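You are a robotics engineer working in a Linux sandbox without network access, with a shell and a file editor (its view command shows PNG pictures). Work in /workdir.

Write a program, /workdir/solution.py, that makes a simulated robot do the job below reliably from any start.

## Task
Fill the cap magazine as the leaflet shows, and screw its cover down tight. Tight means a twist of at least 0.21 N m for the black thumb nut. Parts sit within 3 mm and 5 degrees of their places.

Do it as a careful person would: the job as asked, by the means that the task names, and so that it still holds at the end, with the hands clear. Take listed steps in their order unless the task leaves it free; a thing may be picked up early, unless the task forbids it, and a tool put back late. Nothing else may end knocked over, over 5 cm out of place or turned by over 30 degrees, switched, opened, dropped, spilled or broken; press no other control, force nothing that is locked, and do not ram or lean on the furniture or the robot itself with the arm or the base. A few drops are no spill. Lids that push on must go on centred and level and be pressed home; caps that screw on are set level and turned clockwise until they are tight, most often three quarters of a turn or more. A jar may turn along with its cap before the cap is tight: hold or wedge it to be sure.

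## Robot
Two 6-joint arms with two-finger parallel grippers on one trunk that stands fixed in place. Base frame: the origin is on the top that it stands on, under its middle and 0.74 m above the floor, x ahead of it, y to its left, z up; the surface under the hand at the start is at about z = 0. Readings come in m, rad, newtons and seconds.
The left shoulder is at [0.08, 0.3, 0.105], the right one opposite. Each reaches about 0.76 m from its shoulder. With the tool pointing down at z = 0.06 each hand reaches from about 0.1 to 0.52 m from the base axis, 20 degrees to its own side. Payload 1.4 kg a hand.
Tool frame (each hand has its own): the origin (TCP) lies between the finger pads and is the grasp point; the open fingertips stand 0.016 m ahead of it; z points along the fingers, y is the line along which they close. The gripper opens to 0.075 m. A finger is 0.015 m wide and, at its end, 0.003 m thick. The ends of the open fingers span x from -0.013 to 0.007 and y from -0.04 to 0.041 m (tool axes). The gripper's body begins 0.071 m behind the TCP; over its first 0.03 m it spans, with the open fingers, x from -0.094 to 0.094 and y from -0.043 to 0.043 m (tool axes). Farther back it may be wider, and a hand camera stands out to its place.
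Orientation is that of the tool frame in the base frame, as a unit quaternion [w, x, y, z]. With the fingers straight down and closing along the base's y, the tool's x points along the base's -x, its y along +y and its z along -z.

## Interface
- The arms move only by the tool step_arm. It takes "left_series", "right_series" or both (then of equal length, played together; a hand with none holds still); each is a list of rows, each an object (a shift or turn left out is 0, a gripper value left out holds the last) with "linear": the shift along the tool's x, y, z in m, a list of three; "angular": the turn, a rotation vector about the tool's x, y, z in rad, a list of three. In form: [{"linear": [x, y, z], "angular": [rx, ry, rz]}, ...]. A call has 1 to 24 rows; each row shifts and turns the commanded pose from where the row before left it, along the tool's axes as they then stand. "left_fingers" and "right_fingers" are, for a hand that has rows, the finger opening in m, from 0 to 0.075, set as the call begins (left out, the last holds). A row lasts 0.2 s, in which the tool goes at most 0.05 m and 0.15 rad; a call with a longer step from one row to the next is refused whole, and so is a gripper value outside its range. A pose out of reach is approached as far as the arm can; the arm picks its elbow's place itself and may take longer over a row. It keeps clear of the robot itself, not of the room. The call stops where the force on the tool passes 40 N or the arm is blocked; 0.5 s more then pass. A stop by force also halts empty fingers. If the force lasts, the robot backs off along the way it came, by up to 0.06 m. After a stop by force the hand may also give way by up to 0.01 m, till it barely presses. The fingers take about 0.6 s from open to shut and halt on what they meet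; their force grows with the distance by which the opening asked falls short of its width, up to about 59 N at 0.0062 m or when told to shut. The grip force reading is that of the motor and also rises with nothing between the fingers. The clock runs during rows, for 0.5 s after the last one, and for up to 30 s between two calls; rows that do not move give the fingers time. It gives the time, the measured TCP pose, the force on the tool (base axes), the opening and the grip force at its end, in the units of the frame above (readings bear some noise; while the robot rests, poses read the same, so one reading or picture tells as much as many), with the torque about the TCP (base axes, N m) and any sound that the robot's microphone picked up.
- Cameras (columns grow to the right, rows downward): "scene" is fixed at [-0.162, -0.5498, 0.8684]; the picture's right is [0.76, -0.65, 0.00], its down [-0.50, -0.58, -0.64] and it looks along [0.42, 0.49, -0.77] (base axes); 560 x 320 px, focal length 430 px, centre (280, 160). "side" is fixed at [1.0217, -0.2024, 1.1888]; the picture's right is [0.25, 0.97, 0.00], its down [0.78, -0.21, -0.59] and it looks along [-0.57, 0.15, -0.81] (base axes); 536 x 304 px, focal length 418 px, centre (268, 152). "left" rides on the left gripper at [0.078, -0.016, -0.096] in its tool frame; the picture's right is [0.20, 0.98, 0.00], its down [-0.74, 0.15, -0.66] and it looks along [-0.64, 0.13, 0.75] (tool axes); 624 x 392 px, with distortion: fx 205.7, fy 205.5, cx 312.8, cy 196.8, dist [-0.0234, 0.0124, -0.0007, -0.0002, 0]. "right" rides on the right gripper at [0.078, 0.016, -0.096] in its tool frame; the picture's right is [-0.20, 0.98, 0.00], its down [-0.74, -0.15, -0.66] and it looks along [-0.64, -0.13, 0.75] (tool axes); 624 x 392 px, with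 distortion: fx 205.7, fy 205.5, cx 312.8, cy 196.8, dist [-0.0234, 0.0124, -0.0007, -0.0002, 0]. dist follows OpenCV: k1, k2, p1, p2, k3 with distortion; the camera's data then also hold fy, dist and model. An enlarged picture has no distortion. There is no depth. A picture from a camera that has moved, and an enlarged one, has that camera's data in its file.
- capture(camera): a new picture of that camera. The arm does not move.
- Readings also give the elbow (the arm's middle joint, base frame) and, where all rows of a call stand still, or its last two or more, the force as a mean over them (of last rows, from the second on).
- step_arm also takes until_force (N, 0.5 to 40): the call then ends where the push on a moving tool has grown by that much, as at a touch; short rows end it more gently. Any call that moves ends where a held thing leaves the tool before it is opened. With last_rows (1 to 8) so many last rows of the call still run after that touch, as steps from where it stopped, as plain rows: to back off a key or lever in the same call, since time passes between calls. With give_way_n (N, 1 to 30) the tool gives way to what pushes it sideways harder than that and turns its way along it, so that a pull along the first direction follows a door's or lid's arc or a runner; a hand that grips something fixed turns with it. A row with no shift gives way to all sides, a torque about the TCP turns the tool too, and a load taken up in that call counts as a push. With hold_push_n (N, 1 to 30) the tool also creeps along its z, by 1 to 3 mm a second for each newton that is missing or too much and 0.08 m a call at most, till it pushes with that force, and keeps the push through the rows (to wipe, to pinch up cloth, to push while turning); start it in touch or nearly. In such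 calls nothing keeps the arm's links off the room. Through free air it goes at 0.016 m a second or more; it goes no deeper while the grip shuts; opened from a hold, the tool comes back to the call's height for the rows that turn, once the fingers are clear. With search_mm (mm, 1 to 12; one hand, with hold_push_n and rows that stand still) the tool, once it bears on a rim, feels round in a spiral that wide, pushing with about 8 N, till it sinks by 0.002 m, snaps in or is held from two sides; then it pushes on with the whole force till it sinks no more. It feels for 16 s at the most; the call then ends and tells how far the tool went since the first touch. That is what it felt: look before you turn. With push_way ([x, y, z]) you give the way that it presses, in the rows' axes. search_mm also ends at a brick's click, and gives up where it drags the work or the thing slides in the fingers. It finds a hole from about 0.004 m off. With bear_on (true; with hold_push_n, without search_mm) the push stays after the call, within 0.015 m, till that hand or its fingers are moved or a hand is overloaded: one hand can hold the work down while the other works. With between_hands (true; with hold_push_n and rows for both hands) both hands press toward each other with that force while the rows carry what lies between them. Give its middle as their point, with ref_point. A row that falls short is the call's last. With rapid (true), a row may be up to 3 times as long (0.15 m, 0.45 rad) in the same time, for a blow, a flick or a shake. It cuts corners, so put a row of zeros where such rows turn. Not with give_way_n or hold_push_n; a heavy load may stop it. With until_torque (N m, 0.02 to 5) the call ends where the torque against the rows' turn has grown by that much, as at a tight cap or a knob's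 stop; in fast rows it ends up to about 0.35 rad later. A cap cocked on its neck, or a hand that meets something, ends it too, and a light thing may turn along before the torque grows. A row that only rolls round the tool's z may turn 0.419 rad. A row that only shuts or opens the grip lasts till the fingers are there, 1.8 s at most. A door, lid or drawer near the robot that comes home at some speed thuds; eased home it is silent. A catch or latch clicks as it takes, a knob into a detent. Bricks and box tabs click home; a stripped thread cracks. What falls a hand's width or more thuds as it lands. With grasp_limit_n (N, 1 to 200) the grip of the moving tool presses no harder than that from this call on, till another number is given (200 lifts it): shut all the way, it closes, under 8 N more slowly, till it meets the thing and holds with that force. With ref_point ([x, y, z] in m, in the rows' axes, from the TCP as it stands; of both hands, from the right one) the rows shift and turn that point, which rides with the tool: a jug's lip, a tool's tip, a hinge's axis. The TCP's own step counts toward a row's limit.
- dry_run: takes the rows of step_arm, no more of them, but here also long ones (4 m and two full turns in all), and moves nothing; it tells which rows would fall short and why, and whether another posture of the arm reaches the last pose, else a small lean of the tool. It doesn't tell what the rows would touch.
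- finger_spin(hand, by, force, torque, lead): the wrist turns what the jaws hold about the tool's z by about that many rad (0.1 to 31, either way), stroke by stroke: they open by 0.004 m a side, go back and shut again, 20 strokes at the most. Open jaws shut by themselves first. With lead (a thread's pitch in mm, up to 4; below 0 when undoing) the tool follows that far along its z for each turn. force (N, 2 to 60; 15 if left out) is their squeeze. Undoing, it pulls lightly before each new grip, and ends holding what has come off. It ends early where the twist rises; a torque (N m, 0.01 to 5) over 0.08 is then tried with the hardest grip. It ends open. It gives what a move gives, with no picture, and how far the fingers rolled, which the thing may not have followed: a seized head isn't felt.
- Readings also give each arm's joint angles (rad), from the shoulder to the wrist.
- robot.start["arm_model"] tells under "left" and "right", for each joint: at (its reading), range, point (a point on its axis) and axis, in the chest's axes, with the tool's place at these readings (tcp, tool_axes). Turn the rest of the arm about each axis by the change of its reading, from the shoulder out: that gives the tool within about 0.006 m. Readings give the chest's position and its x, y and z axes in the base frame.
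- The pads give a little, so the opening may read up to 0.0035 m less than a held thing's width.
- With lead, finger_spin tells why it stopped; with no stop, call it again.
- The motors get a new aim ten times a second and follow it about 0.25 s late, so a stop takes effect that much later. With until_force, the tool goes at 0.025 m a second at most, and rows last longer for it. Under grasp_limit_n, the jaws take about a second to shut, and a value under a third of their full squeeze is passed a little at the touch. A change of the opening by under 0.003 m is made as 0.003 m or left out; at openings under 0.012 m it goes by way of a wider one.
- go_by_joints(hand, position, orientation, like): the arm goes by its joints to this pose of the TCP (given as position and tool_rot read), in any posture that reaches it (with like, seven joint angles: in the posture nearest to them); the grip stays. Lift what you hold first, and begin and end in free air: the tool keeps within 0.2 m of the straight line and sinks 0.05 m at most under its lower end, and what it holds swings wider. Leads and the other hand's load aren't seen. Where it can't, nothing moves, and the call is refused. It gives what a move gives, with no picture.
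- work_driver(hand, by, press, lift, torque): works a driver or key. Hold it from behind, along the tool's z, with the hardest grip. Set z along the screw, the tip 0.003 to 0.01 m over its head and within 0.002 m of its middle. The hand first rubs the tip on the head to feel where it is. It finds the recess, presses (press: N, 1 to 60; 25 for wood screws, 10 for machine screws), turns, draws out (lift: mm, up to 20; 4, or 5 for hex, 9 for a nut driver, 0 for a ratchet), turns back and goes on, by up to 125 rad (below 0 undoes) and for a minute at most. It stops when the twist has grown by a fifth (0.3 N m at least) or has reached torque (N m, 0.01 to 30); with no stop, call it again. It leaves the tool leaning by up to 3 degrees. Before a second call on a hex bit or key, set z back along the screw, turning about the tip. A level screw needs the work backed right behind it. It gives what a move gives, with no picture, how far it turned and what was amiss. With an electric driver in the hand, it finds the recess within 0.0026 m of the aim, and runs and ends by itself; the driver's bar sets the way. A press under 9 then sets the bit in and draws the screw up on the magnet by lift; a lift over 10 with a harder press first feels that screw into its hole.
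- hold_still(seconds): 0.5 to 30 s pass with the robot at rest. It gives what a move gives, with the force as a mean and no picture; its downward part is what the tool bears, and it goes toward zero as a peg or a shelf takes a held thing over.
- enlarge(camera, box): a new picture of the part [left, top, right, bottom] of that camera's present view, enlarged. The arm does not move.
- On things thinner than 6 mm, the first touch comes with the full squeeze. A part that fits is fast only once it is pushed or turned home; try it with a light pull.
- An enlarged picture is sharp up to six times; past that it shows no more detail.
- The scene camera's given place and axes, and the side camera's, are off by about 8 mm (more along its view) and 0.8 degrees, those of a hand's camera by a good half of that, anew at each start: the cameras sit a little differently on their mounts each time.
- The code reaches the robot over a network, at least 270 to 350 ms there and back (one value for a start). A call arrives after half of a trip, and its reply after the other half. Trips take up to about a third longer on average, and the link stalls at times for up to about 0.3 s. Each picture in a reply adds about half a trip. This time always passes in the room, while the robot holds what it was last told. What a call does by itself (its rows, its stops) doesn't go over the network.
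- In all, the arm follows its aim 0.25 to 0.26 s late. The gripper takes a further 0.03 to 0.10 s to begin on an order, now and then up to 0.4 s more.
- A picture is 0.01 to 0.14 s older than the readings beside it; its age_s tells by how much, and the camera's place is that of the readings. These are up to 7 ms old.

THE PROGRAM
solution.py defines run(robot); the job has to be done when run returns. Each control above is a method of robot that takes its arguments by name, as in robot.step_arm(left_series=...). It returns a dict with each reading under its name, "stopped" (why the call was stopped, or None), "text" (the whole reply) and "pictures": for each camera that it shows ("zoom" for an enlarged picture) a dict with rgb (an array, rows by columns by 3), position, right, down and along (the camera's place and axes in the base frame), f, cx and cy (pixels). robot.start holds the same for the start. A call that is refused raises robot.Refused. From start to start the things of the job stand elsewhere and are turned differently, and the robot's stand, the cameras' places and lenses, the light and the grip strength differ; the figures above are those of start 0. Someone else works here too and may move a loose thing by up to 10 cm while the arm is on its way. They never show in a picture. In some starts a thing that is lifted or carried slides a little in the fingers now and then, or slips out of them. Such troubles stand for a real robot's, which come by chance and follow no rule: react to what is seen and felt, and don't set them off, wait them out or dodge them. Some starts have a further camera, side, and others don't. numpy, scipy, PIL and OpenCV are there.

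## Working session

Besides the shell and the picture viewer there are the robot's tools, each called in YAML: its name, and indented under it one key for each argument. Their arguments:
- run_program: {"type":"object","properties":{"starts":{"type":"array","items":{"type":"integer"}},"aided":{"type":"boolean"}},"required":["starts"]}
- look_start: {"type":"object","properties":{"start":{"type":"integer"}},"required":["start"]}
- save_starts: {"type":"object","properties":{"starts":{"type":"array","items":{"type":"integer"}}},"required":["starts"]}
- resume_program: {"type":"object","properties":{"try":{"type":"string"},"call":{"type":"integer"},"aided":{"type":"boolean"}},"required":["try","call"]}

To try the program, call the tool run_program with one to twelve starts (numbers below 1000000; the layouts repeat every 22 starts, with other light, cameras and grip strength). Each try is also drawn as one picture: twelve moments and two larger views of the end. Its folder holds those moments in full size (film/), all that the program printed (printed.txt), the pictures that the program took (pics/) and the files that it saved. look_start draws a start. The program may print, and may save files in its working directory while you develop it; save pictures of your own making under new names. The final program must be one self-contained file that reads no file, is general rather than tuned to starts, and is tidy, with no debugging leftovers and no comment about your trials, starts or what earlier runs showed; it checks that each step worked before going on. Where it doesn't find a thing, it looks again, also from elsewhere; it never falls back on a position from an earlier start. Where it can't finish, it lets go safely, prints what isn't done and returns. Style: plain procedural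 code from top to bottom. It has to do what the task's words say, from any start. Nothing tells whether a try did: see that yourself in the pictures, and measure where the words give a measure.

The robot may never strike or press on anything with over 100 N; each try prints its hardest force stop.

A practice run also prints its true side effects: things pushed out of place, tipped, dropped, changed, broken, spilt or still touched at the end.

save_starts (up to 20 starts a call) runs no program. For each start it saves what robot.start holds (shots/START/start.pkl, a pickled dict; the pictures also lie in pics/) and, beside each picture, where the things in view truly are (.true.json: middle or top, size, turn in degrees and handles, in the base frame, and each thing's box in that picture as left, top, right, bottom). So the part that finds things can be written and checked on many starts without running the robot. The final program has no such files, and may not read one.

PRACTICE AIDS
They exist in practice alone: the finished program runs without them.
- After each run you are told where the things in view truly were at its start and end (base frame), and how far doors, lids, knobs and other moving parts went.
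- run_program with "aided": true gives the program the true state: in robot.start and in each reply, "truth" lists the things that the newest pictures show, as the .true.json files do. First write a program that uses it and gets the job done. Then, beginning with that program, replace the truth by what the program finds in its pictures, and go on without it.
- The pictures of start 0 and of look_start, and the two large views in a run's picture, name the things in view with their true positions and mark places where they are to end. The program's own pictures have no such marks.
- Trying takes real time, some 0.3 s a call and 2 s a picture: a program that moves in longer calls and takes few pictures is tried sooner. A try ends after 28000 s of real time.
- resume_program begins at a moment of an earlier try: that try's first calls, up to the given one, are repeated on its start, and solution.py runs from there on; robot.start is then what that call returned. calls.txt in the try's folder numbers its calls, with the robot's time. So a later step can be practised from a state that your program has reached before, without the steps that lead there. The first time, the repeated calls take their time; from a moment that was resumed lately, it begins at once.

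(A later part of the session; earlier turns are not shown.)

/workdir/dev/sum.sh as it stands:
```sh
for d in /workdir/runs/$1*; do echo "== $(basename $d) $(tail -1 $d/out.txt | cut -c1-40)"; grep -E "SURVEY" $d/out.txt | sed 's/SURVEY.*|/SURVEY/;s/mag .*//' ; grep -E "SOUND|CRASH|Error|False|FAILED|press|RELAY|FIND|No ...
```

run_program:
  starts: [0,1,4,5,6,12,14,15,16,17,19,20]

```text
start 0: the program ran to its end; ended at 1466 s after 1030 calls; force stops 0; side effects: none; picture: runs/029_start0/film.png
truly, at the start (base frame, m): blue drum middle [0.191, 0.221, 0.015], turned 70.0 degrees; domed weld cap middle [0.518, 0.323, 0.011], turned 180.0 degrees; domed weld cap middle [0.525, 0.225, 0.011], turned -154.0 degrees; domed weld cap middle [0.198, 0.128, 0.011], turned 166.0 degrees; domed weld cap middle [0.361, 0.38, 0.011], turned -142.0 degrees; domed weld cap middle [0.528, 0.076, 0.011], turned -11.0 degrees; green drum middle [0.135, -0.068, 0.015], turned -99.0 degrees; flat weld cap middle [0.286, -0.199, 0.011], turned 97.0 degrees; flat weld cap middle [0.377, -0.412, 0.011], turned -137.0 degrees; flat weld cap middle [0.524, -0.354, 0.011], turned 76.0 degrees; flat weld cap middle [0.149, -0.183, 0.011], turned -4.0 degrees; clear magazine cover middle [0.443, 0.005, 0.013], turned -89.0 degrees; black thumb nut middle [0.237, -0.383, 0.008], turned 175.0 degrees; black thumb nut middle [0.291, -0.269, 0.008], turned 102.0 degrees; leaflet middle [0.654, -0.025, 0.133], turned -90.0 degrees
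truly, at the end (base frame, m): blue drum middle [0.3, 0.062, 0.045], turned 54.0 degrees; domed weld cap middle [0.29, 0.094, 0.046], turned 137.0 degrees; domed weld cap middle [0.328, 0.043, 0.046], turned 172.0 degrees; domed weld cap middle [0.327, 0.083, 0.046], turned 161.0 degrees; domed weld cap middle [0.291, 0.029, 0.046], turned 137.0 degrees; domed weld cap middle [0.267, 0.062, 0.046], turned -27.0 degrees; green drum middle [0.3, -0.062, 0.045], turned -162.0 degrees; flat weld cap middle [0.327, -0.081, 0.046], turned 124.0 degrees; flat weld cap middle [0.289, -0.029, 0.046], turned -41.0 degrees; flat weld cap middle [0.29, -0.093, 0.046], turned 123.0 degrees; flat weld cap middle [0.266, -0.061, 0.046], turned 24.0 degrees; flat weld cap middle [0.328, -0.041, 0.046], turned 22.0 degrees; clear magazine cover middle [0.301, 0.0, 0.074], turned -90.0 degrees; black thumb nut middle [0.3, 0.062, 0.072], turned -25.0 degrees; black thumb nut middle [0.3, -0.062, 0.072], turned -151.0 degrees
The magazine is filled and its cover is screwed down tight.

start 1: the program ran to its end; ended at 1044 s after 782 calls; force stops 0; side effects: cm cover is still touched; picture: runs/029_start1/film.png
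truly, at the start (base frame, m): blue drum middle [0.181, 0.193, 0.015], turned -162.0 degrees; domed weld cap middle [0.225, 0.299, 0.011], turned 21.0 degrees; domed weld cap middle [0.586, 0.302, 0.011], turned -163.0 degrees; domed weld cap middle [0.152, 0.088, 0.011], turned -30.0 degrees; domed weld cap middle [0.511, 0.207, 0.011], turned -179.0 degrees; domed weld cap middle [0.506, 0.338, 0.011], turned 121.0 degrees; green drum middle [0.218, -0.239, 0.015], turned -87.0 degrees; flat weld cap middle [0.297, -0.279, 0.011], turned 109.0 degrees; flat weld cap middle [0.149, -0.026, 0.011], turned -82.0 degrees; flat weld cap middle [0.382, -0.434, 0.011], turned -132.0 degrees; flat weld cap middle [0.447, -0.35, 0.011], turned 72.0 degrees; flat weld cap middle [0.1, 0.006, 0.011], turned -159.0 degrees; clear magazine cover middle [0.464, 0.017, 0.013], turned -82.0 degrees; black thumb nut middle [0.227, -0.371, 0.008], turned -93.0 degrees; black thumb nut middle [0.311, -0.374, 0.008], turned 63.0 degrees; leaflet middle [0.654, 0.0, 0.133], turned -92.0 degrees
truly, at the end (base frame, m): blue drum middle [0.3, 0.062, 0.045], turned 126.0 degrees; domed weld cap middle [0.29, 0.03, 0.046], turned -75.0 degrees; domed weld cap middle [0.266, 0.061, 0.046], turned 150.0 degrees; domed weld cap middle [0.327, 0.082, 0.046], turned 22.0 degrees; domed weld cap middle [0.327, 0.043, 0.046], turned 155.0 degrees; domed weld cap middle [0.29, 0.095, 0.046], turned 73.0 degrees; green drum middle [0.3, -0.062, 0.045], turned -18.0 degrees; flat weld cap middle [0.327, -0.081, 0.046], turned 105.0 degrees; flat weld cap middle [0.327, -0.041, 0.046], turned -107.0 degrees; flat weld cap middle [0.29, -0.029, 0.046], turned -44.0 degrees; flat weld cap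 middle [0.265, -0.061, 0.046], turned 98.0 degrees; flat weld cap middle [0.289, -0.093, 0.046], turned -161.0 degrees; clear magazine cover middle [0.199, -0.444, 0.143], turned -135.0 degrees; black thumb nut middle [0.227, -0.371, 0.008], turned -93.0 degrees; black thumb nut middle [0.311, -0.374, 0.008], turned 63.0 degrees
Not done, still to be put in place: cover, thumb nut, thumb nut

start 4: the program ran to its end; ended at 1189 s after 864 calls; force stops 0; side effects: none; picture: runs/029_start4/film.png
truly, at the start (base frame, m): blue drum middle [0.185, 0.019, 0.015], turned -98.0 degrees; domed weld cap middle [0.491, 0.047, 0.011], turned 148.0 degrees; domed weld cap middle [0.171, -0.265, 0.011], turned 150.0 degrees; domed weld cap middle [0.137, -0.178, 0.011], turned -24.0 degrees; domed weld cap middle [0.527, 0.126, 0.011], turned 111.0 degrees; domed weld cap middle [0.193, 0.111, 0.011], turned -1.0 degrees; green drum middle [0.154, -0.436, 0.015], turned -107.0 degrees; flat weld cap middle [0.325, -0.463, 0.011], turned -39.0 degrees; flat weld cap middle [0.124, -0.218, 0.011], turned 90.0 degrees; flat weld cap middle [0.502, -0.516, 0.011], turned 96.0 degrees; flat weld cap middle [0.58, -0.446, 0.011], turned 63.0 degrees; flat weld cap middle [0.493, -0.371, 0.011], turned -85.0 degrees; clear magazine cover middle [0.449, -0.19, 0.013], turned -93.0 degrees; black thumb nut middle [0.267, -0.434, 0.008], turned 23.0 degrees; black thumb nut middle [0.169, -0.598, 0.008], turned -2.0 degrees
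truly, at the end (base frame, m): blue drum middle [0.3, -0.138, 0.045], turned -161.0 degrees; domed weld cap middle [0.289, -0.107, 0.046], turned 124.0 degrees; domed weld cap middle [0.29, -0.171, 0.046], turned -116.0 degrees; domed weld cap middle [0.327, -0.159, 0.046], turned -27.0 degrees; domed weld cap middle [0.266, -0.139, 0.046], turned 57.0 degrees; domed weld cap middle [0.327, -0.119, 0.046], turned -34.0 degrees; green drum middle [0.3, -0.262, 0.045], turned -17.0 degrees; flat weld cap middle [0.29, -0.23, 0.046], turned 6.0 degrees; flat weld cap middle [0.29, -0.295, 0.046], turned 68.0 degrees; flat weld cap middle [0.266, -0.263, 0.046], turned 134.0 degrees; flat weld cap middle [0.328, -0.282, 0.046], turned 94.0 degrees; flat weld cap middle [0.328, -0.243, 0.046], turned -69.0 degrees; clear magazine cover middle [0.301, -0.2, 0.074], turned -90.0 degrees; black thumb nut middle [0.3, -0.262, 0.072], turned 131.0 degrees; black thumb nut middle [0.3, -0.138, 0.072], turned 157.0 degrees
The magazine is filled and its cover is screwed down tight.

start 5: the program ran to its end; ended at 1385 s after 934 calls; force stops 0; side effects: none; picture: runs/029_start5/film.png
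truly, at the start (base frame, m): blue drum middle [0.155, 0.172, 0.015], turned 111.0 degrees; domed weld cap middle [0.32, 0.255, 0.011], turned 124.0 degrees; domed weld cap middle [0.488, 0.44, 0.011], turned -106.0 degrees; domed weld cap middle [0.226, 0.31, 0.011], turned 158.0 degrees; domed weld cap middle [0.385, 0.47, 0.011], turned 137.0 degrees; domed weld cap middle [0.295, 0.446, 0.011], turned 85.0 degrees; green drum middle [0.123, -0.083, 0.015], turned -69.0 degrees; flat weld cap middle [0.145, 0.011, 0.011], turned 178.0 degrees; flat weld cap middle [0.192, -0.28, 0.011], turned -115.0 degrees; flat weld cap middle [0.515, -0.094, 0.011], turned -114.0 degrees; flat weld cap middle [0.297, -0.145, 0.011], turned -153.0 degrees; flat weld cap middle [0.496, -0.213, 0.011], turned 85.0 degrees; clear magazine cover middle [0.429, 0.09, 0.013], turned -88.0 degrees; black thumb nut middle [0.252, -0.24, 0.008], turned -53.0 degrees; black thumb nut middle [0.278, -0.084, 0.008], turned 97.0 degrees; leaflet middle [0.641, 0.127, 0.133], turned -91.0 degrees
truly, at the end (base frame, m): blue drum middle [0.3, 0.162, 0.045], turned 127.0 degrees; domed weld cap middle [0.328, 0.143, 0.046], turned 170.0 degrees; domed weld cap middle [0.266, 0.162, 0.046], turned -163.0 degrees; domed weld cap middle [0.327, 0.182, 0.046], turned 123.0 degrees; domed weld cap middle [0.289, 0.194, 0.046], turned 55.0 degrees; green drum middle [0.3, 0.038, 0.045], turned -17.0 degrees; flat weld cap middle [0.328, 0.019, 0.046], turned -156.0 degrees; flat weld cap middle [0.267, 0.038, 0.046], turned 1.0 degrees; flat weld cap middle [0.328, 0.059, 0.046], turned -126.0 degrees; clear magazine cover middle [0.3, 0.101, 0.074], turned -90.0 degrees; black thumb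 nut middle [0.3, 0.038, 0.072], turned 58.0 degrees; black thumb nut middle [0.3, 0.162, 0.072], turned 178.0 degrees; gate bolt middle [0.537, -0.548, 0.36], slid to 0.0 (shut 0.0, open 0.05)
truly, parts that move: gate bolt slides from 0 (shut) to 50 (open) mm: 0 at the start, 0 to 0 on the way, 0 at the end
The magazine is filled and its cover is screwed down tight.

start 6: the program ran to its end; ended at 1195 s after 858 calls; force stops 0; side effects: none; picture: runs/029_start6/film.png
truly, at the start (base frame, m): blue drum middle [0.308, 0.357, 0.015], turned -25.0 degrees; domed weld cap middle [0.34, 0.468, 0.011], turned -113.0 degrees; domed weld cap middle [0.511, 0.251, 0.011], turned 100.0 degrees; domed weld cap middle [0.398, 0.516, 0.011], turned 177.0 degrees; domed weld cap middle [0.169, 0.346, 0.011], turned -21.0 degrees; domed weld cap middle [0.436, 0.247, 0.011], turned -145.0 degrees; green drum middle [0.198, -0.153, 0.015], turned 15.0 degrees; flat weld cap middle [0.494, -0.052, 0.011], turned 34.0 degrees; flat weld cap middle [0.205, 0.101, 0.011], turned 140.0 degrees; flat weld cap middle [0.299, -0.109, 0.011], turned 160.0 degrees; flat weld cap middle [0.492, -0.251, 0.011], turned -103.0 degrees; flat weld cap middle [0.118, 0.06, 0.011], turned 112.0 degrees; clear magazine cover middle [0.446, 0.102, 0.013], turned -90.0 degrees; black thumb nut middle [0.258, -0.318, 0.008], turned 89.0 degrees; black thumb nut middle [0.308, -0.249, 0.008], turned -114.0 degrees; leaflet middle [0.627, -0.007, 0.133], turned -93.0 degrees
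truly, at the end (base frame, m): blue drum middle [0.3, 0.162, 0.045], turned -90.0 degrees; domed weld cap middle [0.29, 0.194, 0.046], turned 147.0 degrees; domed weld cap middle [0.328, 0.141, 0.046], turned 82.0 degrees; domed weld cap middle [0.327, 0.181, 0.046], turned 130.0 degrees; domed weld cap middle [0.266, 0.162, 0.046], turned -89.0 degrees; domed weld cap middle [0.289, 0.129, 0.046], turned 162.0 degrees; green drum middle [0.3, 0.038, 0.045], turned 54.0 degrees; flat weld cap middle [0.29, 0.006, 0.046], turned 52.0 degrees; flat weld cap middle [0.328, 0.058, 0.046], turned -161.0 degrees; flat weld cap middle [0.328, 0.018, 0.046], turned 171.0 degrees; flat weld cap middle [0.266, 0.039, 0.046], turned -62.0 degrees; flat weld cap middle [0.29, 0.071, 0.046], turned 140.0 degrees; clear magazine cover middle [0.3, 0.1, 0.074], turned -90.0 degrees; black thumb nut middle [0.3, 0.038, 0.072], turned -143.0 degrees; black thumb nut middle [0.3, 0.162, 0.072], turned 10.0 degrees
The magazine is filled and its cover is screwed down tight.

start 12: the program ran to its end; ended at 635 s after 603 calls; force stops 0; side effects: none; picture: runs/029_start12/film.png
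truly, at the start (base frame, m): blue drum middle [0.353, 0.371, 0.015], turned -70.0 degrees; domed weld cap middle [0.136, -0.115, 0.011], turned 97.0 degrees; domed weld cap middle [0.124, -0.054, 0.011], turned -5.0 degrees; domed weld cap middle [0.211, 0.179, 0.011], turned -170.0 degrees; domed weld cap middle [0.437, 0.098, 0.011], turned -155.0 degrees; green drum middle [0.01, -0.114, 0.015], turned 7.0 degrees; flat weld cap middle [0.177, -0.275, 0.011], turned 40.0 degrees; flat weld cap middle [0.263, -0.394, 0.011], turned -35.0 degrees; flat weld cap middle [0.438, -0.258, 0.011], turned 82.0 degrees; flat weld cap middle [0.484, -0.273, 0.011], turned 92.0 degrees; flat weld cap middle [0.207, -0.345, 0.011], turned -20.0 degrees; clear magazine cover middle [0.392, -0.05, 0.013], turned -100.0 degrees; black thumb nut middle [0.176, -0.415, 0.008], turned -167.0 degrees; black thumb nut middle [0.248, -0.264, 0.008], turned -95.0 degrees; leaflet middle [0.594, -0.003, 0.133], turned -86.0 degrees
truly, at the end (base frame, m): blue drum middle [0.25, 0.012, 0.045], turned -162.0 degrees; domed weld cap middle [0.24, -0.02, 0.046], turned 85.0 degrees; domed weld cap middle [0.278, -0.007, 0.046], turned -16.0 degrees; domed weld cap middle [0.217, 0.012, 0.046], turned 155.0 degrees; domed weld cap middle [0.239, 0.045, 0.046], turned 175.0 degrees; green drum middle [0.25, -0.112, 0.045], turned 127.0 degrees; flat weld cap middle [0.177, -0.275, 0.011], turned 40.0 degrees; flat weld cap middle [0.263, -0.394, 0.011], turned -35.0 degrees; flat weld cap middle [0.438, -0.258, 0.011], turned 82.0 degrees; flat weld cap middle [0.484, -0.273, 0.011], turned 92.0 degrees; flat weld cap middle [0.207, -0.345, 0.011], turned -20.0 degrees; clear magazine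 cover middle [0.392, -0.05, 0.013], turned -100.0 degrees; black thumb nut middle [0.176, -0.415, 0.008], turned -167.0 degrees; black thumb nut middle [0.248, -0.264, 0.008], turned -95.0 degrees
Not done, still to be put in place: domed cap, flat cap, flat cap, flat cap, flat cap, flat cap, cover, thumb nut, thumb nut

start 14: the program ran to its end; ended at 1218 s after 907 calls; force stops 0; side effects: none; picture: runs/029_start14/film.png
truly, at the start (base frame, m): blue drum middle [0.561, 0.397, 0.015], turned -99.0 degrees; domed weld cap middle [0.319, 0.511, 0.011], turned -120.0 degrees; domed weld cap middle [0.267, 0.371, 0.011], turned 141.0 degrees; domed weld cap middle [0.148, 0.168, 0.011], turned -73.0 degrees; domed weld cap middle [0.169, 0.231, 0.011], turned -118.0 degrees; domed weld cap middle [0.118, 0.403, 0.011], turned -63.0 degrees; green drum middle [0.316, -0.328, 0.015], turned -3.0 degrees; flat weld cap middle [0.141, -0.016, 0.011], turned 80.0 degrees; flat weld cap middle [0.241, -0.114, 0.011], turned -122.0 degrees; flat weld cap middle [0.1, 0.031, 0.011], turned 142.0 degrees; flat weld cap middle [0.377, -0.242, 0.011], turned -159.0 degrees; flat weld cap middle [0.498, -0.183, 0.011], turned 4.0 degrees; clear magazine cover middle [0.441, 0.115, 0.013], turned -88.0 degrees; black thumb nut middle [0.223, 0.006, 0.008], turned -6.0 degrees; black thumb nut middle [0.52, -0.258, 0.008], turned 178.0 degrees; leaflet middle [0.641, 0.063, 0.133], turned -91.0 degrees
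truly, at the end (base frame, m): blue drum middle [0.3, 0.162, 0.045], turned -162.0 degrees; domed weld cap middle [0.29, 0.194, 0.046], turned -156.0 degrees; domed weld cap middle [0.29, 0.13, 0.046], turned 104.0 degrees; domed weld cap middle [0.328, 0.142, 0.046], turned -72.0 degrees; domed weld cap middle [0.328, 0.182, 0.046], turned -137.0 degrees; domed weld cap middle [0.267, 0.162, 0.046], turned -80.0 degrees; green drum middle [0.3, 0.038, 0.045], turned 53.0 degrees; flat weld cap middle [0.29, 0.071, 0.046], turned -98.0 degrees; flat weld cap middle [0.266, 0.039, 0.046], turned -124.0 degrees; flat weld cap middle [0.289, 0.006, 0.046], turned 50.0 degrees; clear magazine cover middle [0.3, 0.101, 0.074], turned -90.0 degrees; black thumb nut middle [0.3, 0.162, 0.072], turned -162.0 degrees; black thumb nut middle [0.3, 0.038, 0.072], turned -65.0 degrees
The magazine is filled and its cover is screwed down tight.

start 15: the program ran to its end; ended at 1156 s after 837 calls; force stops 0; side effects: none; picture: runs/029_start15/film.png
truly, at the start (base frame, m): blue drum middle [0.184, 0.413, 0.015], turned 114.0 degrees; domed weld cap middle [0.199, 0.174, 0.011], turned 126.0 degrees; domed weld cap middle [0.317, 0.303, 0.011], turned -158.0 degrees; domed weld cap middle [0.213, 0.267, 0.011], turned 68.0 degrees; domed weld cap middle [0.277, 0.344, 0.011], turned 175.0 degrees; domed weld cap middle [0.453, 0.239, 0.011], turned -60.0 degrees; green drum middle [0.141, 0.013, 0.015], turned -130.0 degrees; flat weld cap middle [0.538, -0.213, 0.011], turned 103.0 degrees; flat weld cap middle [0.499, -0.222, 0.011], turned 178.0 degrees; flat weld cap middle [0.202, -0.192, 0.011], turned -153.0 degrees; flat weld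 cap middle [0.239, -0.314, 0.011], turned 74.0 degrees; flat weld cap middle [0.347, -0.276, 0.011], turned -117.0 degrees; clear magazine cover middle [0.45, 0.1, 0.013], turned -90.0 degrees; black thumb nut middle [0.311, -0.152, 0.008], turned -93.0 degrees; black thumb nut middle [0.312, -0.068, 0.008], turned -165.0 degrees; leaflet middle [0.634, 0.086, 0.133], turned -95.0 degrees
truly, at the end (base frame, m): blue drum middle [0.3, 0.162, 0.045], turned -18.0 degrees; domed weld cap middle [0.289, 0.194, 0.046], turned 168.0 degrees; domed weld cap middle [0.289, 0.129, 0.046], turned 154.0 degrees; domed weld cap middle [0.265, 0.162, 0.046], turned -20.0 degrees; domed weld cap middle [0.327, 0.182, 0.046], turned 158.0 degrees; domed weld cap middle [0.327, 0.142, 0.046], turned -78.0 degrees; green drum middle [0.3, 0.038, 0.045], turned -90.0 degrees; flat weld cap middle [0.327, 0.018, 0.046], turned -103.0 degrees; flat weld cap middle [0.266, 0.039, 0.046], turned 144.0 degrees; flat weld cap middle [0.289, 0.071, 0.046], turned -48.0 degrees; clear magazine cover middle [0.301, 0.1, 0.074], turned -90.0 degrees; black thumb nut middle [0.3, 0.038, 0.072], turned 7.0 degrees; black thumb nut middle [0.3, 0.162, 0.072], turned -69.0 degrees
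The magazine is filled and its cover is screwed down tight.

start 16: the program ran to its end; ended at 727 s after 639 calls; force stops 0; side effects: none; picture: runs/029_start16/film.png
truly, at the start (base frame, m): blue drum middle [0.234, 0.363, 0.015], turned -161.0 degrees; domed weld cap middle [0.33, 0.275, 0.011], turned -109.0 degrees; domed weld cap middle [0.504, 0.407, 0.011], turned -119.0 degrees; domed weld cap middle [0.131, 0.168, 0.011], turned -114.0 degrees; domed weld cap middle [0.182, 0.139, 0.011], turned -102.0 degrees; green drum middle [0.139, -0.056, 0.015], turned 143.0 degrees; flat weld cap middle [0.438, -0.04, 0.011], turned -156.0 degrees; flat weld cap middle [0.297, -0.272, 0.011], turned -126.0 degrees; flat weld cap middle [0.266, -0.225, 0.011], turned -24.0 degrees; flat weld cap middle [0.501, -0.079, 0.011], turned -40.0 degrees; flat weld cap middle [0.368, 0.09, 0.011], turned 84.0 degrees; clear magazine cover middle [0.448, 0.103, 0.013], turned -92.0 degrees; black thumb nut middle [0.524, -0.219, 0.008], turned 115.0 degrees; black thumb nut middle [0.28, -0.342, 0.008], turned 66.0 degrees; leaflet middle [0.647, 0.11, 0.133], turned -85.0 degrees
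truly, at the end (base frame, m): blue drum middle [0.3, 0.162, 0.045], turned 126.0 degrees; domed weld cap middle [0.29, 0.13, 0.046], turned -173.0 degrees; domed weld cap middle [0.328, 0.142, 0.046], turned -109.0 degrees; domed weld cap middle [0.327, 0.182, 0.046], turned -47.0 degrees; green drum middle [0.3, 0.038, 0.045], turned -161.0 degrees; flat weld cap middle [0.289, 0.071, 0.046], turned -115.0 degrees; flat weld cap middle [0.265, 0.038, 0.046], turned -99.0 degrees; flat weld cap middle [0.328, 0.019, 0.046], turned -35.0 degrees; flat weld cap middle [0.29, 0.006, 0.046], turned -23.0 degrees; flat weld cap middle [0.368, 0.09, 0.011], turned 84.0 degrees; clear magazine cover middle [0.448, 0.103, 0.013], turned -92.0 degrees; black thumb nut middle [0.524, -0.219, 0.008], turned 115.0 degrees; black thumb nut middle [0.28, -0.342, 0.008], turned 66.0 degrees
Not done, still to be put in place: flat cap, cover, thumb nut, thumb nut

start 17: the program ran to its end; ended at 1165 s after 866 calls; force stops 0; side effects: none; picture: runs/029_start17/film.png
truly, at the start (base frame, m): blue drum middle [0.164, 0.038, 0.015], turned -75.0 degrees; domed weld cap middle [0.489, 0.158, 0.011], turned 13.0 degrees; domed weld cap middle [0.232, 0.335, 0.011], turned -146.0 degrees; domed weld cap middle [0.493, 0.222, 0.011], turned 176.0 degrees; domed weld cap middle [0.31, 0.351, 0.011], turned -42.0 degrees; green drum middle [0.292, -0.309, 0.015], turned 88.0 degrees; flat weld cap middle [0.265, -0.193, 0.011], turned 17.0 degrees; flat weld cap middle [0.129, -0.211, 0.011], turned 15.0 degrees; flat weld cap middle [0.331, -0.42, 0.011], turned 14.0 degrees; flat weld cap middle [0.49, -0.285, 0.011], turned 175.0 degrees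; flat weld cap middle [0.18, -0.264, 0.011], turned -116.0 degrees; clear magazine cover middle [0.471, 0.0, 0.013], turned -89.0 degrees; black thumb nut middle [0.499, -0.21, 0.008], turned -8.0 degrees; black thumb nut middle [0.157, -0.079, 0.008], turned -173.0 degrees; leaflet middle [0.651, -0.001, 0.133], turned -88.0 degrees
truly, at the end (base frame, m): blue drum middle [0.3, 0.062, 0.045], turned -18.0 degrees; domed weld cap middle [0.328, 0.042, 0.046], turned -12.0 degrees; domed weld cap middle [0.267, 0.062, 0.046], turned 172.0 degrees; domed weld cap middle [0.29, 0.094, 0.046], turned 144.0 degrees; domed weld cap middle [0.328, 0.082, 0.046], turned -117.0 degrees; green drum middle [0.3, -0.062, 0.045], turned 126.0 degrees; flat weld cap middle [0.328, -0.082, 0.046], turned 6.0 degrees; flat weld cap middle [0.29, -0.095, 0.046], turned -11.0 degrees; flat weld cap middle [0.327, -0.042, 0.046], turned 80.0 degrees; flat weld cap middle [0.29, -0.03, 0.046], turned -126.0 degrees; flat weld cap middle [0.266, -0.063, 0.046], turned -86.0 degrees; clear magazine cover middle [0.301, 0.001, 0.074], turned -90.0 degrees; black thumb nut middle [0.3, -0.062, 0.072], turned 97.0 degrees; black thumb nut middle [0.3, 0.062, 0.072], turned -74.0 degrees
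The magazine is filled and its cover is screwed down tight.

start 19: the program ran to its end; ended at 1276 s after 916 calls; force stops 0; side effects: none; picture: runs/029_start19/film.png
truly, at the start (base frame, m): blue drum middle [0.422, 0.444, 0.015], turned 26.0 degrees; domed weld cap middle [0.451, 0.34, 0.011], turned -13.0 degrees; domed weld cap middle [0.18, 0.096, 0.011], turned -69.0 degrees; domed weld cap middle [0.595, 0.265, 0.011], turned 117.0 degrees; domed weld cap middle [0.294, 0.262, 0.011], turned -13.0 degrees; domed weld cap middle [0.484, 0.141, 0.011], turned 171.0 degrees; green drum middle [0.172, -0.033, 0.015], turned -19.0 degrees; flat weld cap middle [0.305, -0.173, 0.011], turned 56.0 degrees; flat weld cap middle [0.201, -0.199, 0.011], turned 145.0 degrees; flat weld cap middle [0.175, -0.164, 0.011], turned -5.0 degrees; flat weld cap middle [0.507, -0.269, 0.011], turned -50.0 degrees; flat weld cap middle [0.267, -0.225, 0.011], turned -124.0 degrees; clear magazine cover middle [0.467, -0.01, 0.013], turned -88.0 degrees; black thumb nut middle [0.506, -0.327, 0.008], turned -123.0 degrees; black thumb nut middle [0.506, -0.228, 0.008], turned -90.0 degrees; leaflet middle [0.649, 0.0, 0.133], turned -90.0 degrees
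truly, at the end (base frame, m): blue drum middle [0.3, 0.062, 0.045], turned -17.0 degrees; domed weld cap middle [0.289, 0.094, 0.046], turned -61.0 degrees; domed weld cap middle [0.327, 0.081, 0.046], turned -35.0 degrees; domed weld cap middle [0.267, 0.061, 0.046], turned 110.0 degrees; domed weld cap middle [0.29, 0.029, 0.046], turned -67.0 degrees; domed weld cap middle [0.327, 0.041, 0.046], turned 154.0 degrees; green drum middle [0.3, -0.062, 0.045], turned -18.0 degrees; flat weld cap middle [0.289, -0.094, 0.046], turned 40.0 degrees; flat weld cap middle [0.266, -0.061, 0.046], turned 140.0 degrees; flat weld cap middle [0.289, -0.03, 0.046], turned 17.0 degrees; flat weld cap middle [0.327, -0.042, 0.046], turned -7.0 degrees; flat weld cap middle [0.327, -0.082, 0.046], turned -139.0 degrees; clear magazine cover middle [0.301, 0.0, 0.074], turned -90.0 degrees; black thumb nut middle [0.3, 0.062, 0.072], turned 4.0 degrees; black thumb nut middle [0.3, -0.062, 0.072], turned 19.0 degrees; gate bolt middle [0.537, -0.648, 0.36], slid to 0.0 (shut 0.0, open 0.05)
truly, parts that move: gate bolt slides from 0 (shut) to 50 (open) mm: 0 at the start, 0 to 0 on the way, 0 at the end
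The magazine is filled and its cover is screwed down tight.

start 20: the program ran to its end; ended at 1262 s after 905 calls; force stops 0; side effects: none; picture: runs/029_start20/film.png
truly, at the start (base frame, m): blue drum middle [0.226, 0.32, 0.015], turned -164.0 degrees; domed weld cap middle [0.179, 0.473, 0.011], turned 170.0 degrees; domed weld cap middle [0.528, 0.145, 0.011], turned -36.0 degrees; domed weld cap middle [0.491, 0.277, 0.011], turned -25.0 degrees; domed weld cap middle [0.204, 0.228, 0.011], turned -122.0 degrees; domed weld cap middle [0.514, 0.312, 0.011], turned -2.0 degrees; green drum middle [0.146, -0.06, 0.015], turned 154.0 degrees; flat weld cap middle [0.283, -0.289, 0.011], turned -105.0 degrees; flat weld cap middle [0.217, -0.167, 0.011], turned -95.0 degrees; flat weld cap middle [0.237, -0.246, 0.011], turned 33.0 degrees; flat weld cap middle [0.284, -0.248, 0.011], turned -54.0 degrees; flat weld cap middle [0.197, -0.208, 0.011], turned 177.0 degrees; clear magazine cover middle [0.432, 0.121, 0.013], turned -97.0 degrees; black thumb nut middle [0.309, -0.193, 0.008], turned 92.0 degrees; black thumb nut middle [0.513, -0.199, 0.008], turned 65.0 degrees; leaflet middle [0.656, 0.102, 0.133], turned -89.0 degrees
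truly, at the end (base frame, m): blue drum middle [0.3, 0.162, 0.045], turned 126.0 degrees; domed weld cap middle [0.289, 0.195, 0.046], turned 8.0 degrees; domed weld cap middle [0.266, 0.162, 0.046], turned -37.0 degrees; domed weld cap middle [0.327, 0.182, 0.046], turned -31.0 degrees; domed weld cap middle [0.29, 0.129, 0.046], turned 170.0 degrees; domed weld cap middle [0.328, 0.142, 0.046], turned -29.0 degrees; green drum middle [0.3, 0.038, 0.045], turned -162.0 degrees; flat weld cap middle [0.29, 0.071, 0.046], turned -43.0 degrees; flat weld cap middle [0.266, 0.039, 0.046], turned 77.0 degrees; flat weld cap middle [0.328, 0.019, 0.046], turned -1.0 degrees; clear magazine cover middle [0.301, 0.1, 0.074], turned -90.0 degrees; black thumb nut middle [0.3, 0.162, 0.072], turned 150.0 degrees; black thumb nut middle [0.3, 0.038, 0.072], turned 176.0 degrees
The magazine is filled and its cover is screwed down tight.
```

```bash
cd /workdir; for s in 1 12 16; do bash dev/sum.sh 029_start$s/ 170 22; done 2>&1 | cut -c1-200
```

```text
tail: cannot open '/workdir/runs/029_start1/calls.txt/out.txt' for reading: Not a directory
== calls.txt 
grep: /workdir/runs/029_start1/calls.txt/out.txt: Not a directory
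grep: /workdir/runs/029_start1/calls.txt/out.txt: Not a directory
tail: cannot open '/workdir/runs/029_start1/ck_1.pkl/out.txt' for reading: Not a directory
== ck_1.pkl 
grep: /workdir/runs/029_start1/ck_1.pkl/out.txt: Not a directory
grep: /workdir/runs/029_start1/ck_1.pkl/out.txt: Not a directory
tail: cannot open '/workdir/runs/029_start1/ck_10.pkl/out.txt' for reading: Not a directory
== ck_10.pkl 
grep: /workdir/runs/029_start1/ck_10.pkl/out.txt: Not a directory
grep: /workdir/runs/029_start1/ck_10.pkl/out.txt: Not a directory
tail: cannot open '/workdir/runs/029_start1/ck_11.pkl/out.txt' for reading: Not a directory
== ck_11.pkl 
grep: /workdir/runs/029_start1/ck_11.pkl/out.txt: Not a directory
grep: /workdir/runs/029_start1/ck_11.pkl/out.txt: Not a directory
tail: cannot open '/workdir/runs/029_start1/ck_12.pkl/out.txt' for reading: Not a directory
== ck_12.pkl 
grep: /workdir/runs/029_start1/ck_12.pkl/out.txt: Not a directory
grep: /workdir/runs/029_start1/ck_12.pkl/out.txt: Not a directory
tail: cannot open '/workdir/runs/029_start1/ck_2.pkl/out.txt' for reading: Not a directory
== ck_2.pkl 
grep: /workdir/runs/029_start1/ck_2.pkl/out.txt: Not a directory
grep: /workdir/runs/029_start1/ck_2.pkl/out.txt: Not a directory
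tail: cannot open '/workdir/runs/029_start1/ck_3.pkl/out.txt' for reading: Not a directory
== ck_3.pkl 
grep: /workdir/runs/029_start1/ck_3.pkl/out.txt: Not a directory
grep: /workdir/runs/029_start1/ck_3.pkl/out.txt: Not a directory
tail: cannot open '/workdir/runs/029_start1/ck_4.pkl/out.txt' for reading: Not a directory
== ck_4.pkl 
grep: /workdir/runs/029_start1/ck_4.pkl/out.txt: Not a directory
grep: /workdir/runs/029_start1/ck_4.pkl/out.txt: Not a directory
tail: cannot open '/workdir/runs/029_start1/ck_5.pkl/out.txt' for reading: Not a directory
== ck_5.pkl 
grep: /workdir/runs/029_start1/ck_5.pkl/out.txt: Not a directory
grep: /workdir/runs/029_start1/ck_5.pkl/out.txt: Not a directory
tail: cannot open '/workdir/runs/029_start1/ck_6.pkl/out.txt' for reading: Not a directory
== ck_6.pkl 
grep: /workdir/runs/029_start1/ck_6.pkl/out.txt: Not a directory
grep: /workdir/runs/029_start1/ck_6.pkl/out.txt: Not a directory
tail: cannot open '/workdir/runs/029_start1/ck_7.pkl/out.txt' for reading: Not a directory
== ck_7.pkl 
grep: /workdir/runs/029_start1/ck_7.pkl/out.txt: Not a directory
grep: /workdir/runs/029_start1/ck_7.pkl/out.txt: Not a directory
tail: cannot open '/workdir/runs/029_start1/ck_8.pkl/out.txt' for reading: Not a directory
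== ck_8.pkl 
grep: /workdir/runs/029_start1/ck_8.pkl/out.txt: Not a directory
grep: /workdir/runs/029_start1/ck_8.pkl/out.txt: Not a directory
tail: cannot open '/workdir/runs/029_start1/ck_9.pkl/out.txt' for reading: Not a directory
== ck_9.pkl 
grep: /workdir/runs/029_start1/ck_9.pkl/out.txt: Not a directory
grep: /workdir/runs/029_start1/ck_9.pkl/out.txt: Not a directory
tail: cannot open '/workdir/runs/029_start1/ck_fail.pkl/out.txt' for reading: Not a directory
== ck_fail.pkl 
grep: /workdir/runs/029_start1/ck_fail.pkl/out.txt: Not a directory
grep: /workdir/runs/029_start1/ck_fail.pkl/out.txt: Not a directory
tail: cannot open '/workdir/runs/029_start1/ck_survey.pkl/out.txt' for reading: Not a directory
== ck_survey.pkl 
grep: /workdir/runs/029_start1/ck_survey.pkl/out.txt: Not a directory
grep: /workdir/runs/029_start1/ck_survey.pkl/out.txt: Not a directory
tail: cannot open '/workdir/runs/029_start1/film/out.txt' for reading: No such file or directory
== film 
grep: /workdir/runs/029_start1/film/out.txt: No such file or directory
grep: /workdir/runs/029_start1/film/out.txt: No such file or directory
tail: cannot open '/workdir/runs/029_start1/film.png/out.txt' for reading: Not a directory
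== film.png 
grep: /workdir/runs/029_start1/film.png/out.txt: Not a directory
grep: /workdir/runs/029_start1/film.png/out.txt: Not a directory
tail: cannot open '/workdir/runs/029_start1/out.txt/out.txt' for reading: Not a directory
== out.txt 
grep: /workdir/runs/029_start1/out.txt/out.txt: Not a directory
grep: /workdir/runs/029_start1/out.txt/out.txt: Not a directory
tail: cannot open '/workdir/runs/029_start1/ov/out.txt' for reading: No such file or directory
== ov 
grep: /workdir/runs/029_start1/ov/out.txt: No such file or directory
grep: /workdir/runs/029_start1/ov/out.txt: No such file or directory
tail: cannot open '/workdir/runs/029_start1/pics/out.txt' for reading: No such file or directory
== pics 
grep: /workdir/runs/029_start1/pics/out.txt: No such file or directory
grep: /workdir/runs/029_start1/pics/out.txt: No such file or directory
tail: cannot open '/workdir/runs/029_start1/printed.txt/out.txt' for reading: Not a directory
== printed.txt 
grep: /workdir/runs/029_start1/printed.txt/out.txt: Not a directory
grep: /workdir/runs/029_start1/printed.txt/out.txt: Not a directory
tail: cannot open '/workdir/runs/029_start1/rec/out.txt' for reading: No such file or directory
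== rec 
grep: /workdir/runs/029_start1/rec/out.txt: No such file or directory
grep: /workdir/runs/029_start1/rec/out.txt: No such file or directory
tail: cannot open '/workdir/runs/029_start1/solution.py/out.txt' for reading: Not a directory
== solution.py 
grep: /workdir/runs/029_start1/solution.py/out.txt: Not a directory
grep: /workdir/runs/029_start1/solution.py/out.txt: Not a directory
tail: cannot open '/workdir/runs/029_start12/calls.txt/out.txt' for reading: Not a directory
== calls.txt 
grep: /workdir/runs/029_start12/calls.txt/out.txt: Not a directory
grep: /workdir/runs/029_start12/calls.txt/out.txt: Not a directory
tail: cannot open '/workdir/runs/029_start12/ck_1.pkl/out.txt' for reading: Not a directory
== ck_1.pkl 
grep: /workdir/runs/029_start12/ck_1.pkl/out.txt: Not a directory
grep: /workdir/runs/029_start12/ck_1.pkl/out.txt: Not a directory
tail: cannot open '/workdir/runs/029_start12/ck_2.pkl/out.txt' for reading: Not a directory
== ck_2.pkl 
grep: /workdir/runs/029_start12/ck_2.pkl/out.txt: Not a directory
grep: /workdir/runs/029_start12/ck_2.pkl/out.txt: Not a directory
tail: cannot open '/workdir/runs/029_start12/ck_3.pkl/out.txt' for reading: Not a directory
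== ck_3.pkl 
grep: /workdir/runs/029_start12/ck_3.pkl/out.txt: Not a directory
grep: /workdir/runs/029_start12/ck_3.pkl/out.txt: Not a directory
tail: cannot open '/workdir/runs/029_start12/ck_4.pkl/out.txt' for reading: Not a directory
== ck_4.pkl 
grep: /workdir/runs/029_start12/ck_4.pkl/out.txt: Not a directory
grep: /workdir/runs/029_start12/ck_4.pkl/out.txt: Not a directory
tail: cannot open '/workdir/runs/029_start12/ck_5.pkl/out.txt' for reading: Not a directory
== ck_5.pkl 
grep: /workdir/runs/029_start12/ck_5.pkl/out.txt: Not a directory
grep: /workdir/runs/029_start12/ck_5.pkl/out.txt: Not a directory
tail: cannot open '/workdir/runs/029_start12/ck_6.pkl/out.txt' for reading: Not a directory
== ck_6.pkl 
grep: /workdir/runs/029_start12/ck_6.pkl/out.txt: Not a directory
grep: /workdir/runs/029_start12/ck_6.pkl/out.txt: Not a directory
tail: cannot open '/workdir/runs/029_start12/ck_fail.pkl/out.txt' for reading: Not a directory
== ck_fail.pkl 
grep: /workdir/runs/029_start12/ck_fail.pkl/out.txt: Not a directory
grep: /workdir/runs/029_start12/ck_fail.pkl/out.txt: Not a directory
tail: cannot open '/workdir/runs/029_start12/ck_survey.pkl/out.txt' for reading: Not a directory
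== ck_survey.pkl 
grep: /workdir/runs/029_start12/ck_survey.pkl/out.txt: Not a directory
grep: /workdir/runs/029_start12/ck_survey.pkl/out.txt: Not a directory
tail: cannot open '/workdir/runs/029_start12/film/out.txt' for reading: No such file or directory
== film 
grep: /workdir/runs/029_start12/film/out.txt: No such file or directory
grep: /workdir/runs/029_start12/film/out.txt: No such file or directory
tail: cannot open '/workdir/runs/029_start12/film.png/out.txt' for reading: Not a directory
== film.png 
grep: /workdir/runs/029_start12/film.png/out.txt: Not a directory
grep: /workdir/runs/029_start12/film.png/out.txt: Not a directory
tail: cannot open '/workdir/runs/029_start12/out.txt/out.txt' for reading: Not a directory
== out.txt 
grep: /workdir/runs/029_start12/out.txt/out.txt: Not a directory
grep: /workdir/runs/029_start12/out.txt/out.txt: Not a directory
tail: cannot open '/workdir/runs/029_start12/ov/out.txt' for reading: No such file or directory
== ov 
grep: /workdir/runs/029_start12/ov/out.txt: No such file or directory
grep: /workdir/runs/029_start12/ov/out.txt: No such file or directory
tail: cannot open '/workdir/runs/029_start12/pics/out.txt' for reading: No such file or directory
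== pics 
grep: /workdir/runs/029_start12/pics/out.txt: No such file or directory
grep: /workdir/runs/029_start12/pics/out.txt: No such file or directory
tail: cannot open '/workdir/runs/029_start12/printed.txt/out.txt' for reading: Not a directory
== printed.txt 
grep: /workdir/runs/029_start12/printed.txt/out.txt: Not a directory
grep: /workdir/runs/029_start12/printed.txt/out.txt: Not a directory
tail: cannot open '/workdir/runs/029_start12/rec/out.txt' for reading: No such file or directory
== rec 
grep: /workdir/runs/029_start12/rec/out.txt: No such file or directory
grep: /workdir/runs/029_start12/rec/out.txt: No such file or directory
tail: cannot open '/workdir/runs/029_start12/solution.py/out.txt' for reading: Not a directory
== solution.py 
grep: /workdir/runs/029_start12/solution.py/out.txt: Not a directory
grep: /workdir/runs/029_start12/solution.py/out.txt: Not a directory
tail: cannot open '/workdir/runs/029_start16/calls.txt/out.txt' for reading: Not a directory
== calls.txt 
grep: /workdir/runs/029_start16/calls.txt/out.txt: Not a directory
grep: /workdir/runs/029_start16/calls.txt/out.txt: Not a directory
tail: cannot open '/workdir/runs/029_start16/ck_1.pkl/out.txt' for reading: Not a directory
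== ck_1.pkl 
grep: /workdir/runs/029_start16/ck_1.pkl/out.txt: Not a directory
grep: /workdir/runs/029_start16/ck_1.pkl/out.txt: Not a directory
tail: cannot open '/workdir/runs/029_start16/ck_10.pkl/out.txt' for reading: Not a directory
== ck_10.pkl 
grep: /workdir/runs/029_start16/ck_10.pkl/out.txt: Not a directory
grep: /workdir/runs/029_start16/ck_10.pkl/out.txt: Not a directory
tail: cannot open '/workdir/runs/029_start16/ck_11.pkl/out.txt' for reading: Not a directory
== ck_11.pkl 
grep: /workdir/runs/029_start16/ck_11.pkl/out.txt: Not a directory
grep: /workdir/runs/029_start16/ck_11.pkl/out.txt: Not a directory
tail: cannot open '/workdir/runs/029_start16/ck_2.pkl/out.txt' for reading: Not a directory
== ck_2.pkl 
grep: /workdir/runs/029_start16/ck_2.pkl/out.txt: Not a directory
grep: /workdir/runs/029_start16/ck_2.pkl/out.txt: Not a directory
tail: cannot open '/workdir/runs/029_start16/ck_3.pkl/out.txt' for reading: Not a directory
== ck_3.pkl 
grep: /workdir/runs/029_start16/ck_3.pkl/out.txt: Not a directory
grep: /workdir/runs/029_start16/ck_3.pkl/out.txt: Not a directory
tail: cannot open '/workdir/runs/029_start16/ck_4.pkl/out.txt' for reading: Not a directory
== ck_4.pkl 
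grep: /workdir/runs/029_start16/ck_4.pkl/out.txt: Not a directory
grep: /workdir/runs/029_start16/ck_4.pkl/out.txt: Not a directory
tail: cannot open '/workdir/runs/029_start16/ck_5.pkl/out.txt' for reading: Not a directory
== ck_5.pkl 
grep: /workdir/runs/029_start16/ck_5.pkl/out.txt: Not a directory
grep: /workdir/runs/029_start16/ck_5.pkl/out.txt: Not a directory
tail: cannot open '/workdir/runs/029_start16/ck_6.pkl/out.txt' for reading: Not a directory
== ck_6.pkl 
grep: /workdir/runs/029_start16/ck_6.pkl/out.txt: Not a directory
grep: /workdir/runs/029_start16/ck_6.pkl/out.txt: Not a directory
tail: cannot open '/workdir/runs/029_start16/ck_7.pkl/out.txt' for reading: Not a directory
== ck_7.pkl 
grep: /workdir/runs/029_start16/ck_7.pkl/out.txt: Not a directory
grep: /workdir/runs/029_start16/ck_7.pkl/out.txt: Not a directory
tail: cannot open '/workdir/runs/029_start16/ck_8.pkl/out.txt' for reading: Not a directory
== ck_8.pkl 
grep: /workdir/runs/029_start16/ck_8.pkl/out.txt: Not a directory
grep: /workdir/runs/029_start16/ck_8.pkl/out.txt: Not a directory
tail: cannot open '/workdir/runs/029_start16/ck_9.pkl/out.txt' for reading: Not a directory
== ck_9.pkl 
grep: /workdir/runs/029_start16/ck_9.pkl/out.txt: Not a directory
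grep: /workdir/runs/029_start16/ck_9.pkl/out.txt: Not a directory
tail: cannot open '/workdir/runs/029_start16/ck_fail.pkl/out.txt' for reading: Not a directory
== ck_fail.pkl 
grep: /workdir/runs/029_start16/ck_fail.pkl/out.txt: Not a directory
grep: /workdir/runs/029_start16/ck_fail.pkl/out.txt: Not a directory
tail: cannot open '/workdir/runs/029_start16/ck_survey.pkl/out.txt' for reading: Not a directory
== ck_survey.pkl 
grep: /workdir/runs/029_start16/ck_survey.pkl/out.txt: Not a directory
grep: /workdir/runs/029_start16/ck_survey.pkl/out.txt: Not a directory
tail: cannot open '/workdir/runs/029_start16/film/out.txt' for reading: No such file or directory
== film 
grep: /workdir/runs/029_start16/film/out.txt: No such file or directory
grep: /workdir/runs/029_start16/film/out.txt: No such file or directory
tail: cannot open '/workdir/runs/029_start16/film.png/out.txt' for reading: Not a directory
== film.png 
grep: /workdir/runs/029_start16/film.png/out.txt: Not a directory
grep: /workdir/runs/029_start16/film.png/out.txt: Not a directory
tail: cannot open '/workdir/runs/029_start16/out.txt/out.txt' for reading: Not a directory
== out.txt 
grep: /workdir/runs/029_start16/out.txt/out.txt: Not a directory
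grep: /workdir/runs/029_start16/out.txt/out.txt: Not a directory
tail: cannot open '/workdir/runs/029_start16/ov/out.txt' for reading: No such file or directory
== ov 
grep: /workdir/runs/029_start16/ov/out.txt: No such file or directory
grep: /workdir/runs/029_start16/ov/out.txt: No such file or directory
tail: cannot open '/workdir/runs/029_start16/pics/out.txt' for reading: No such file or directory
== pics 
grep: /workdir/runs/029_start16/pics/out.txt: No such file or directory
grep: /workdir/runs/029_start16/pics/out.txt: No such file or directory
tail: cannot open '/workdir/runs/029_start16/printed.txt/out.txt' for reading: Not a directory
== printed.txt 
grep: /workdir/runs/029_start16/printed.txt/out.txt: Not a directory
grep: /workdir/runs/029_start16/printed.txt/out.txt: Not a directory
tail: cannot open '/workdir/runs/029_start16/rec/out.txt' for reading: No such file or directory
== rec 
grep: /workdir/runs/029_start16/rec/out.txt: No such file or directory
grep: /workdir/runs/029_start16/rec/out.txt: No such file or directory
tail: cannot open '/workdir/runs/029_start16/solution.py/out.txt' for reading: Not a directory
== solution.py 
grep: /workdir/runs/029_start16/solution.py/out.txt: Not a directory
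grep: /workdir/runs/029_start16/solution.py/out.txt: Not a directory
```

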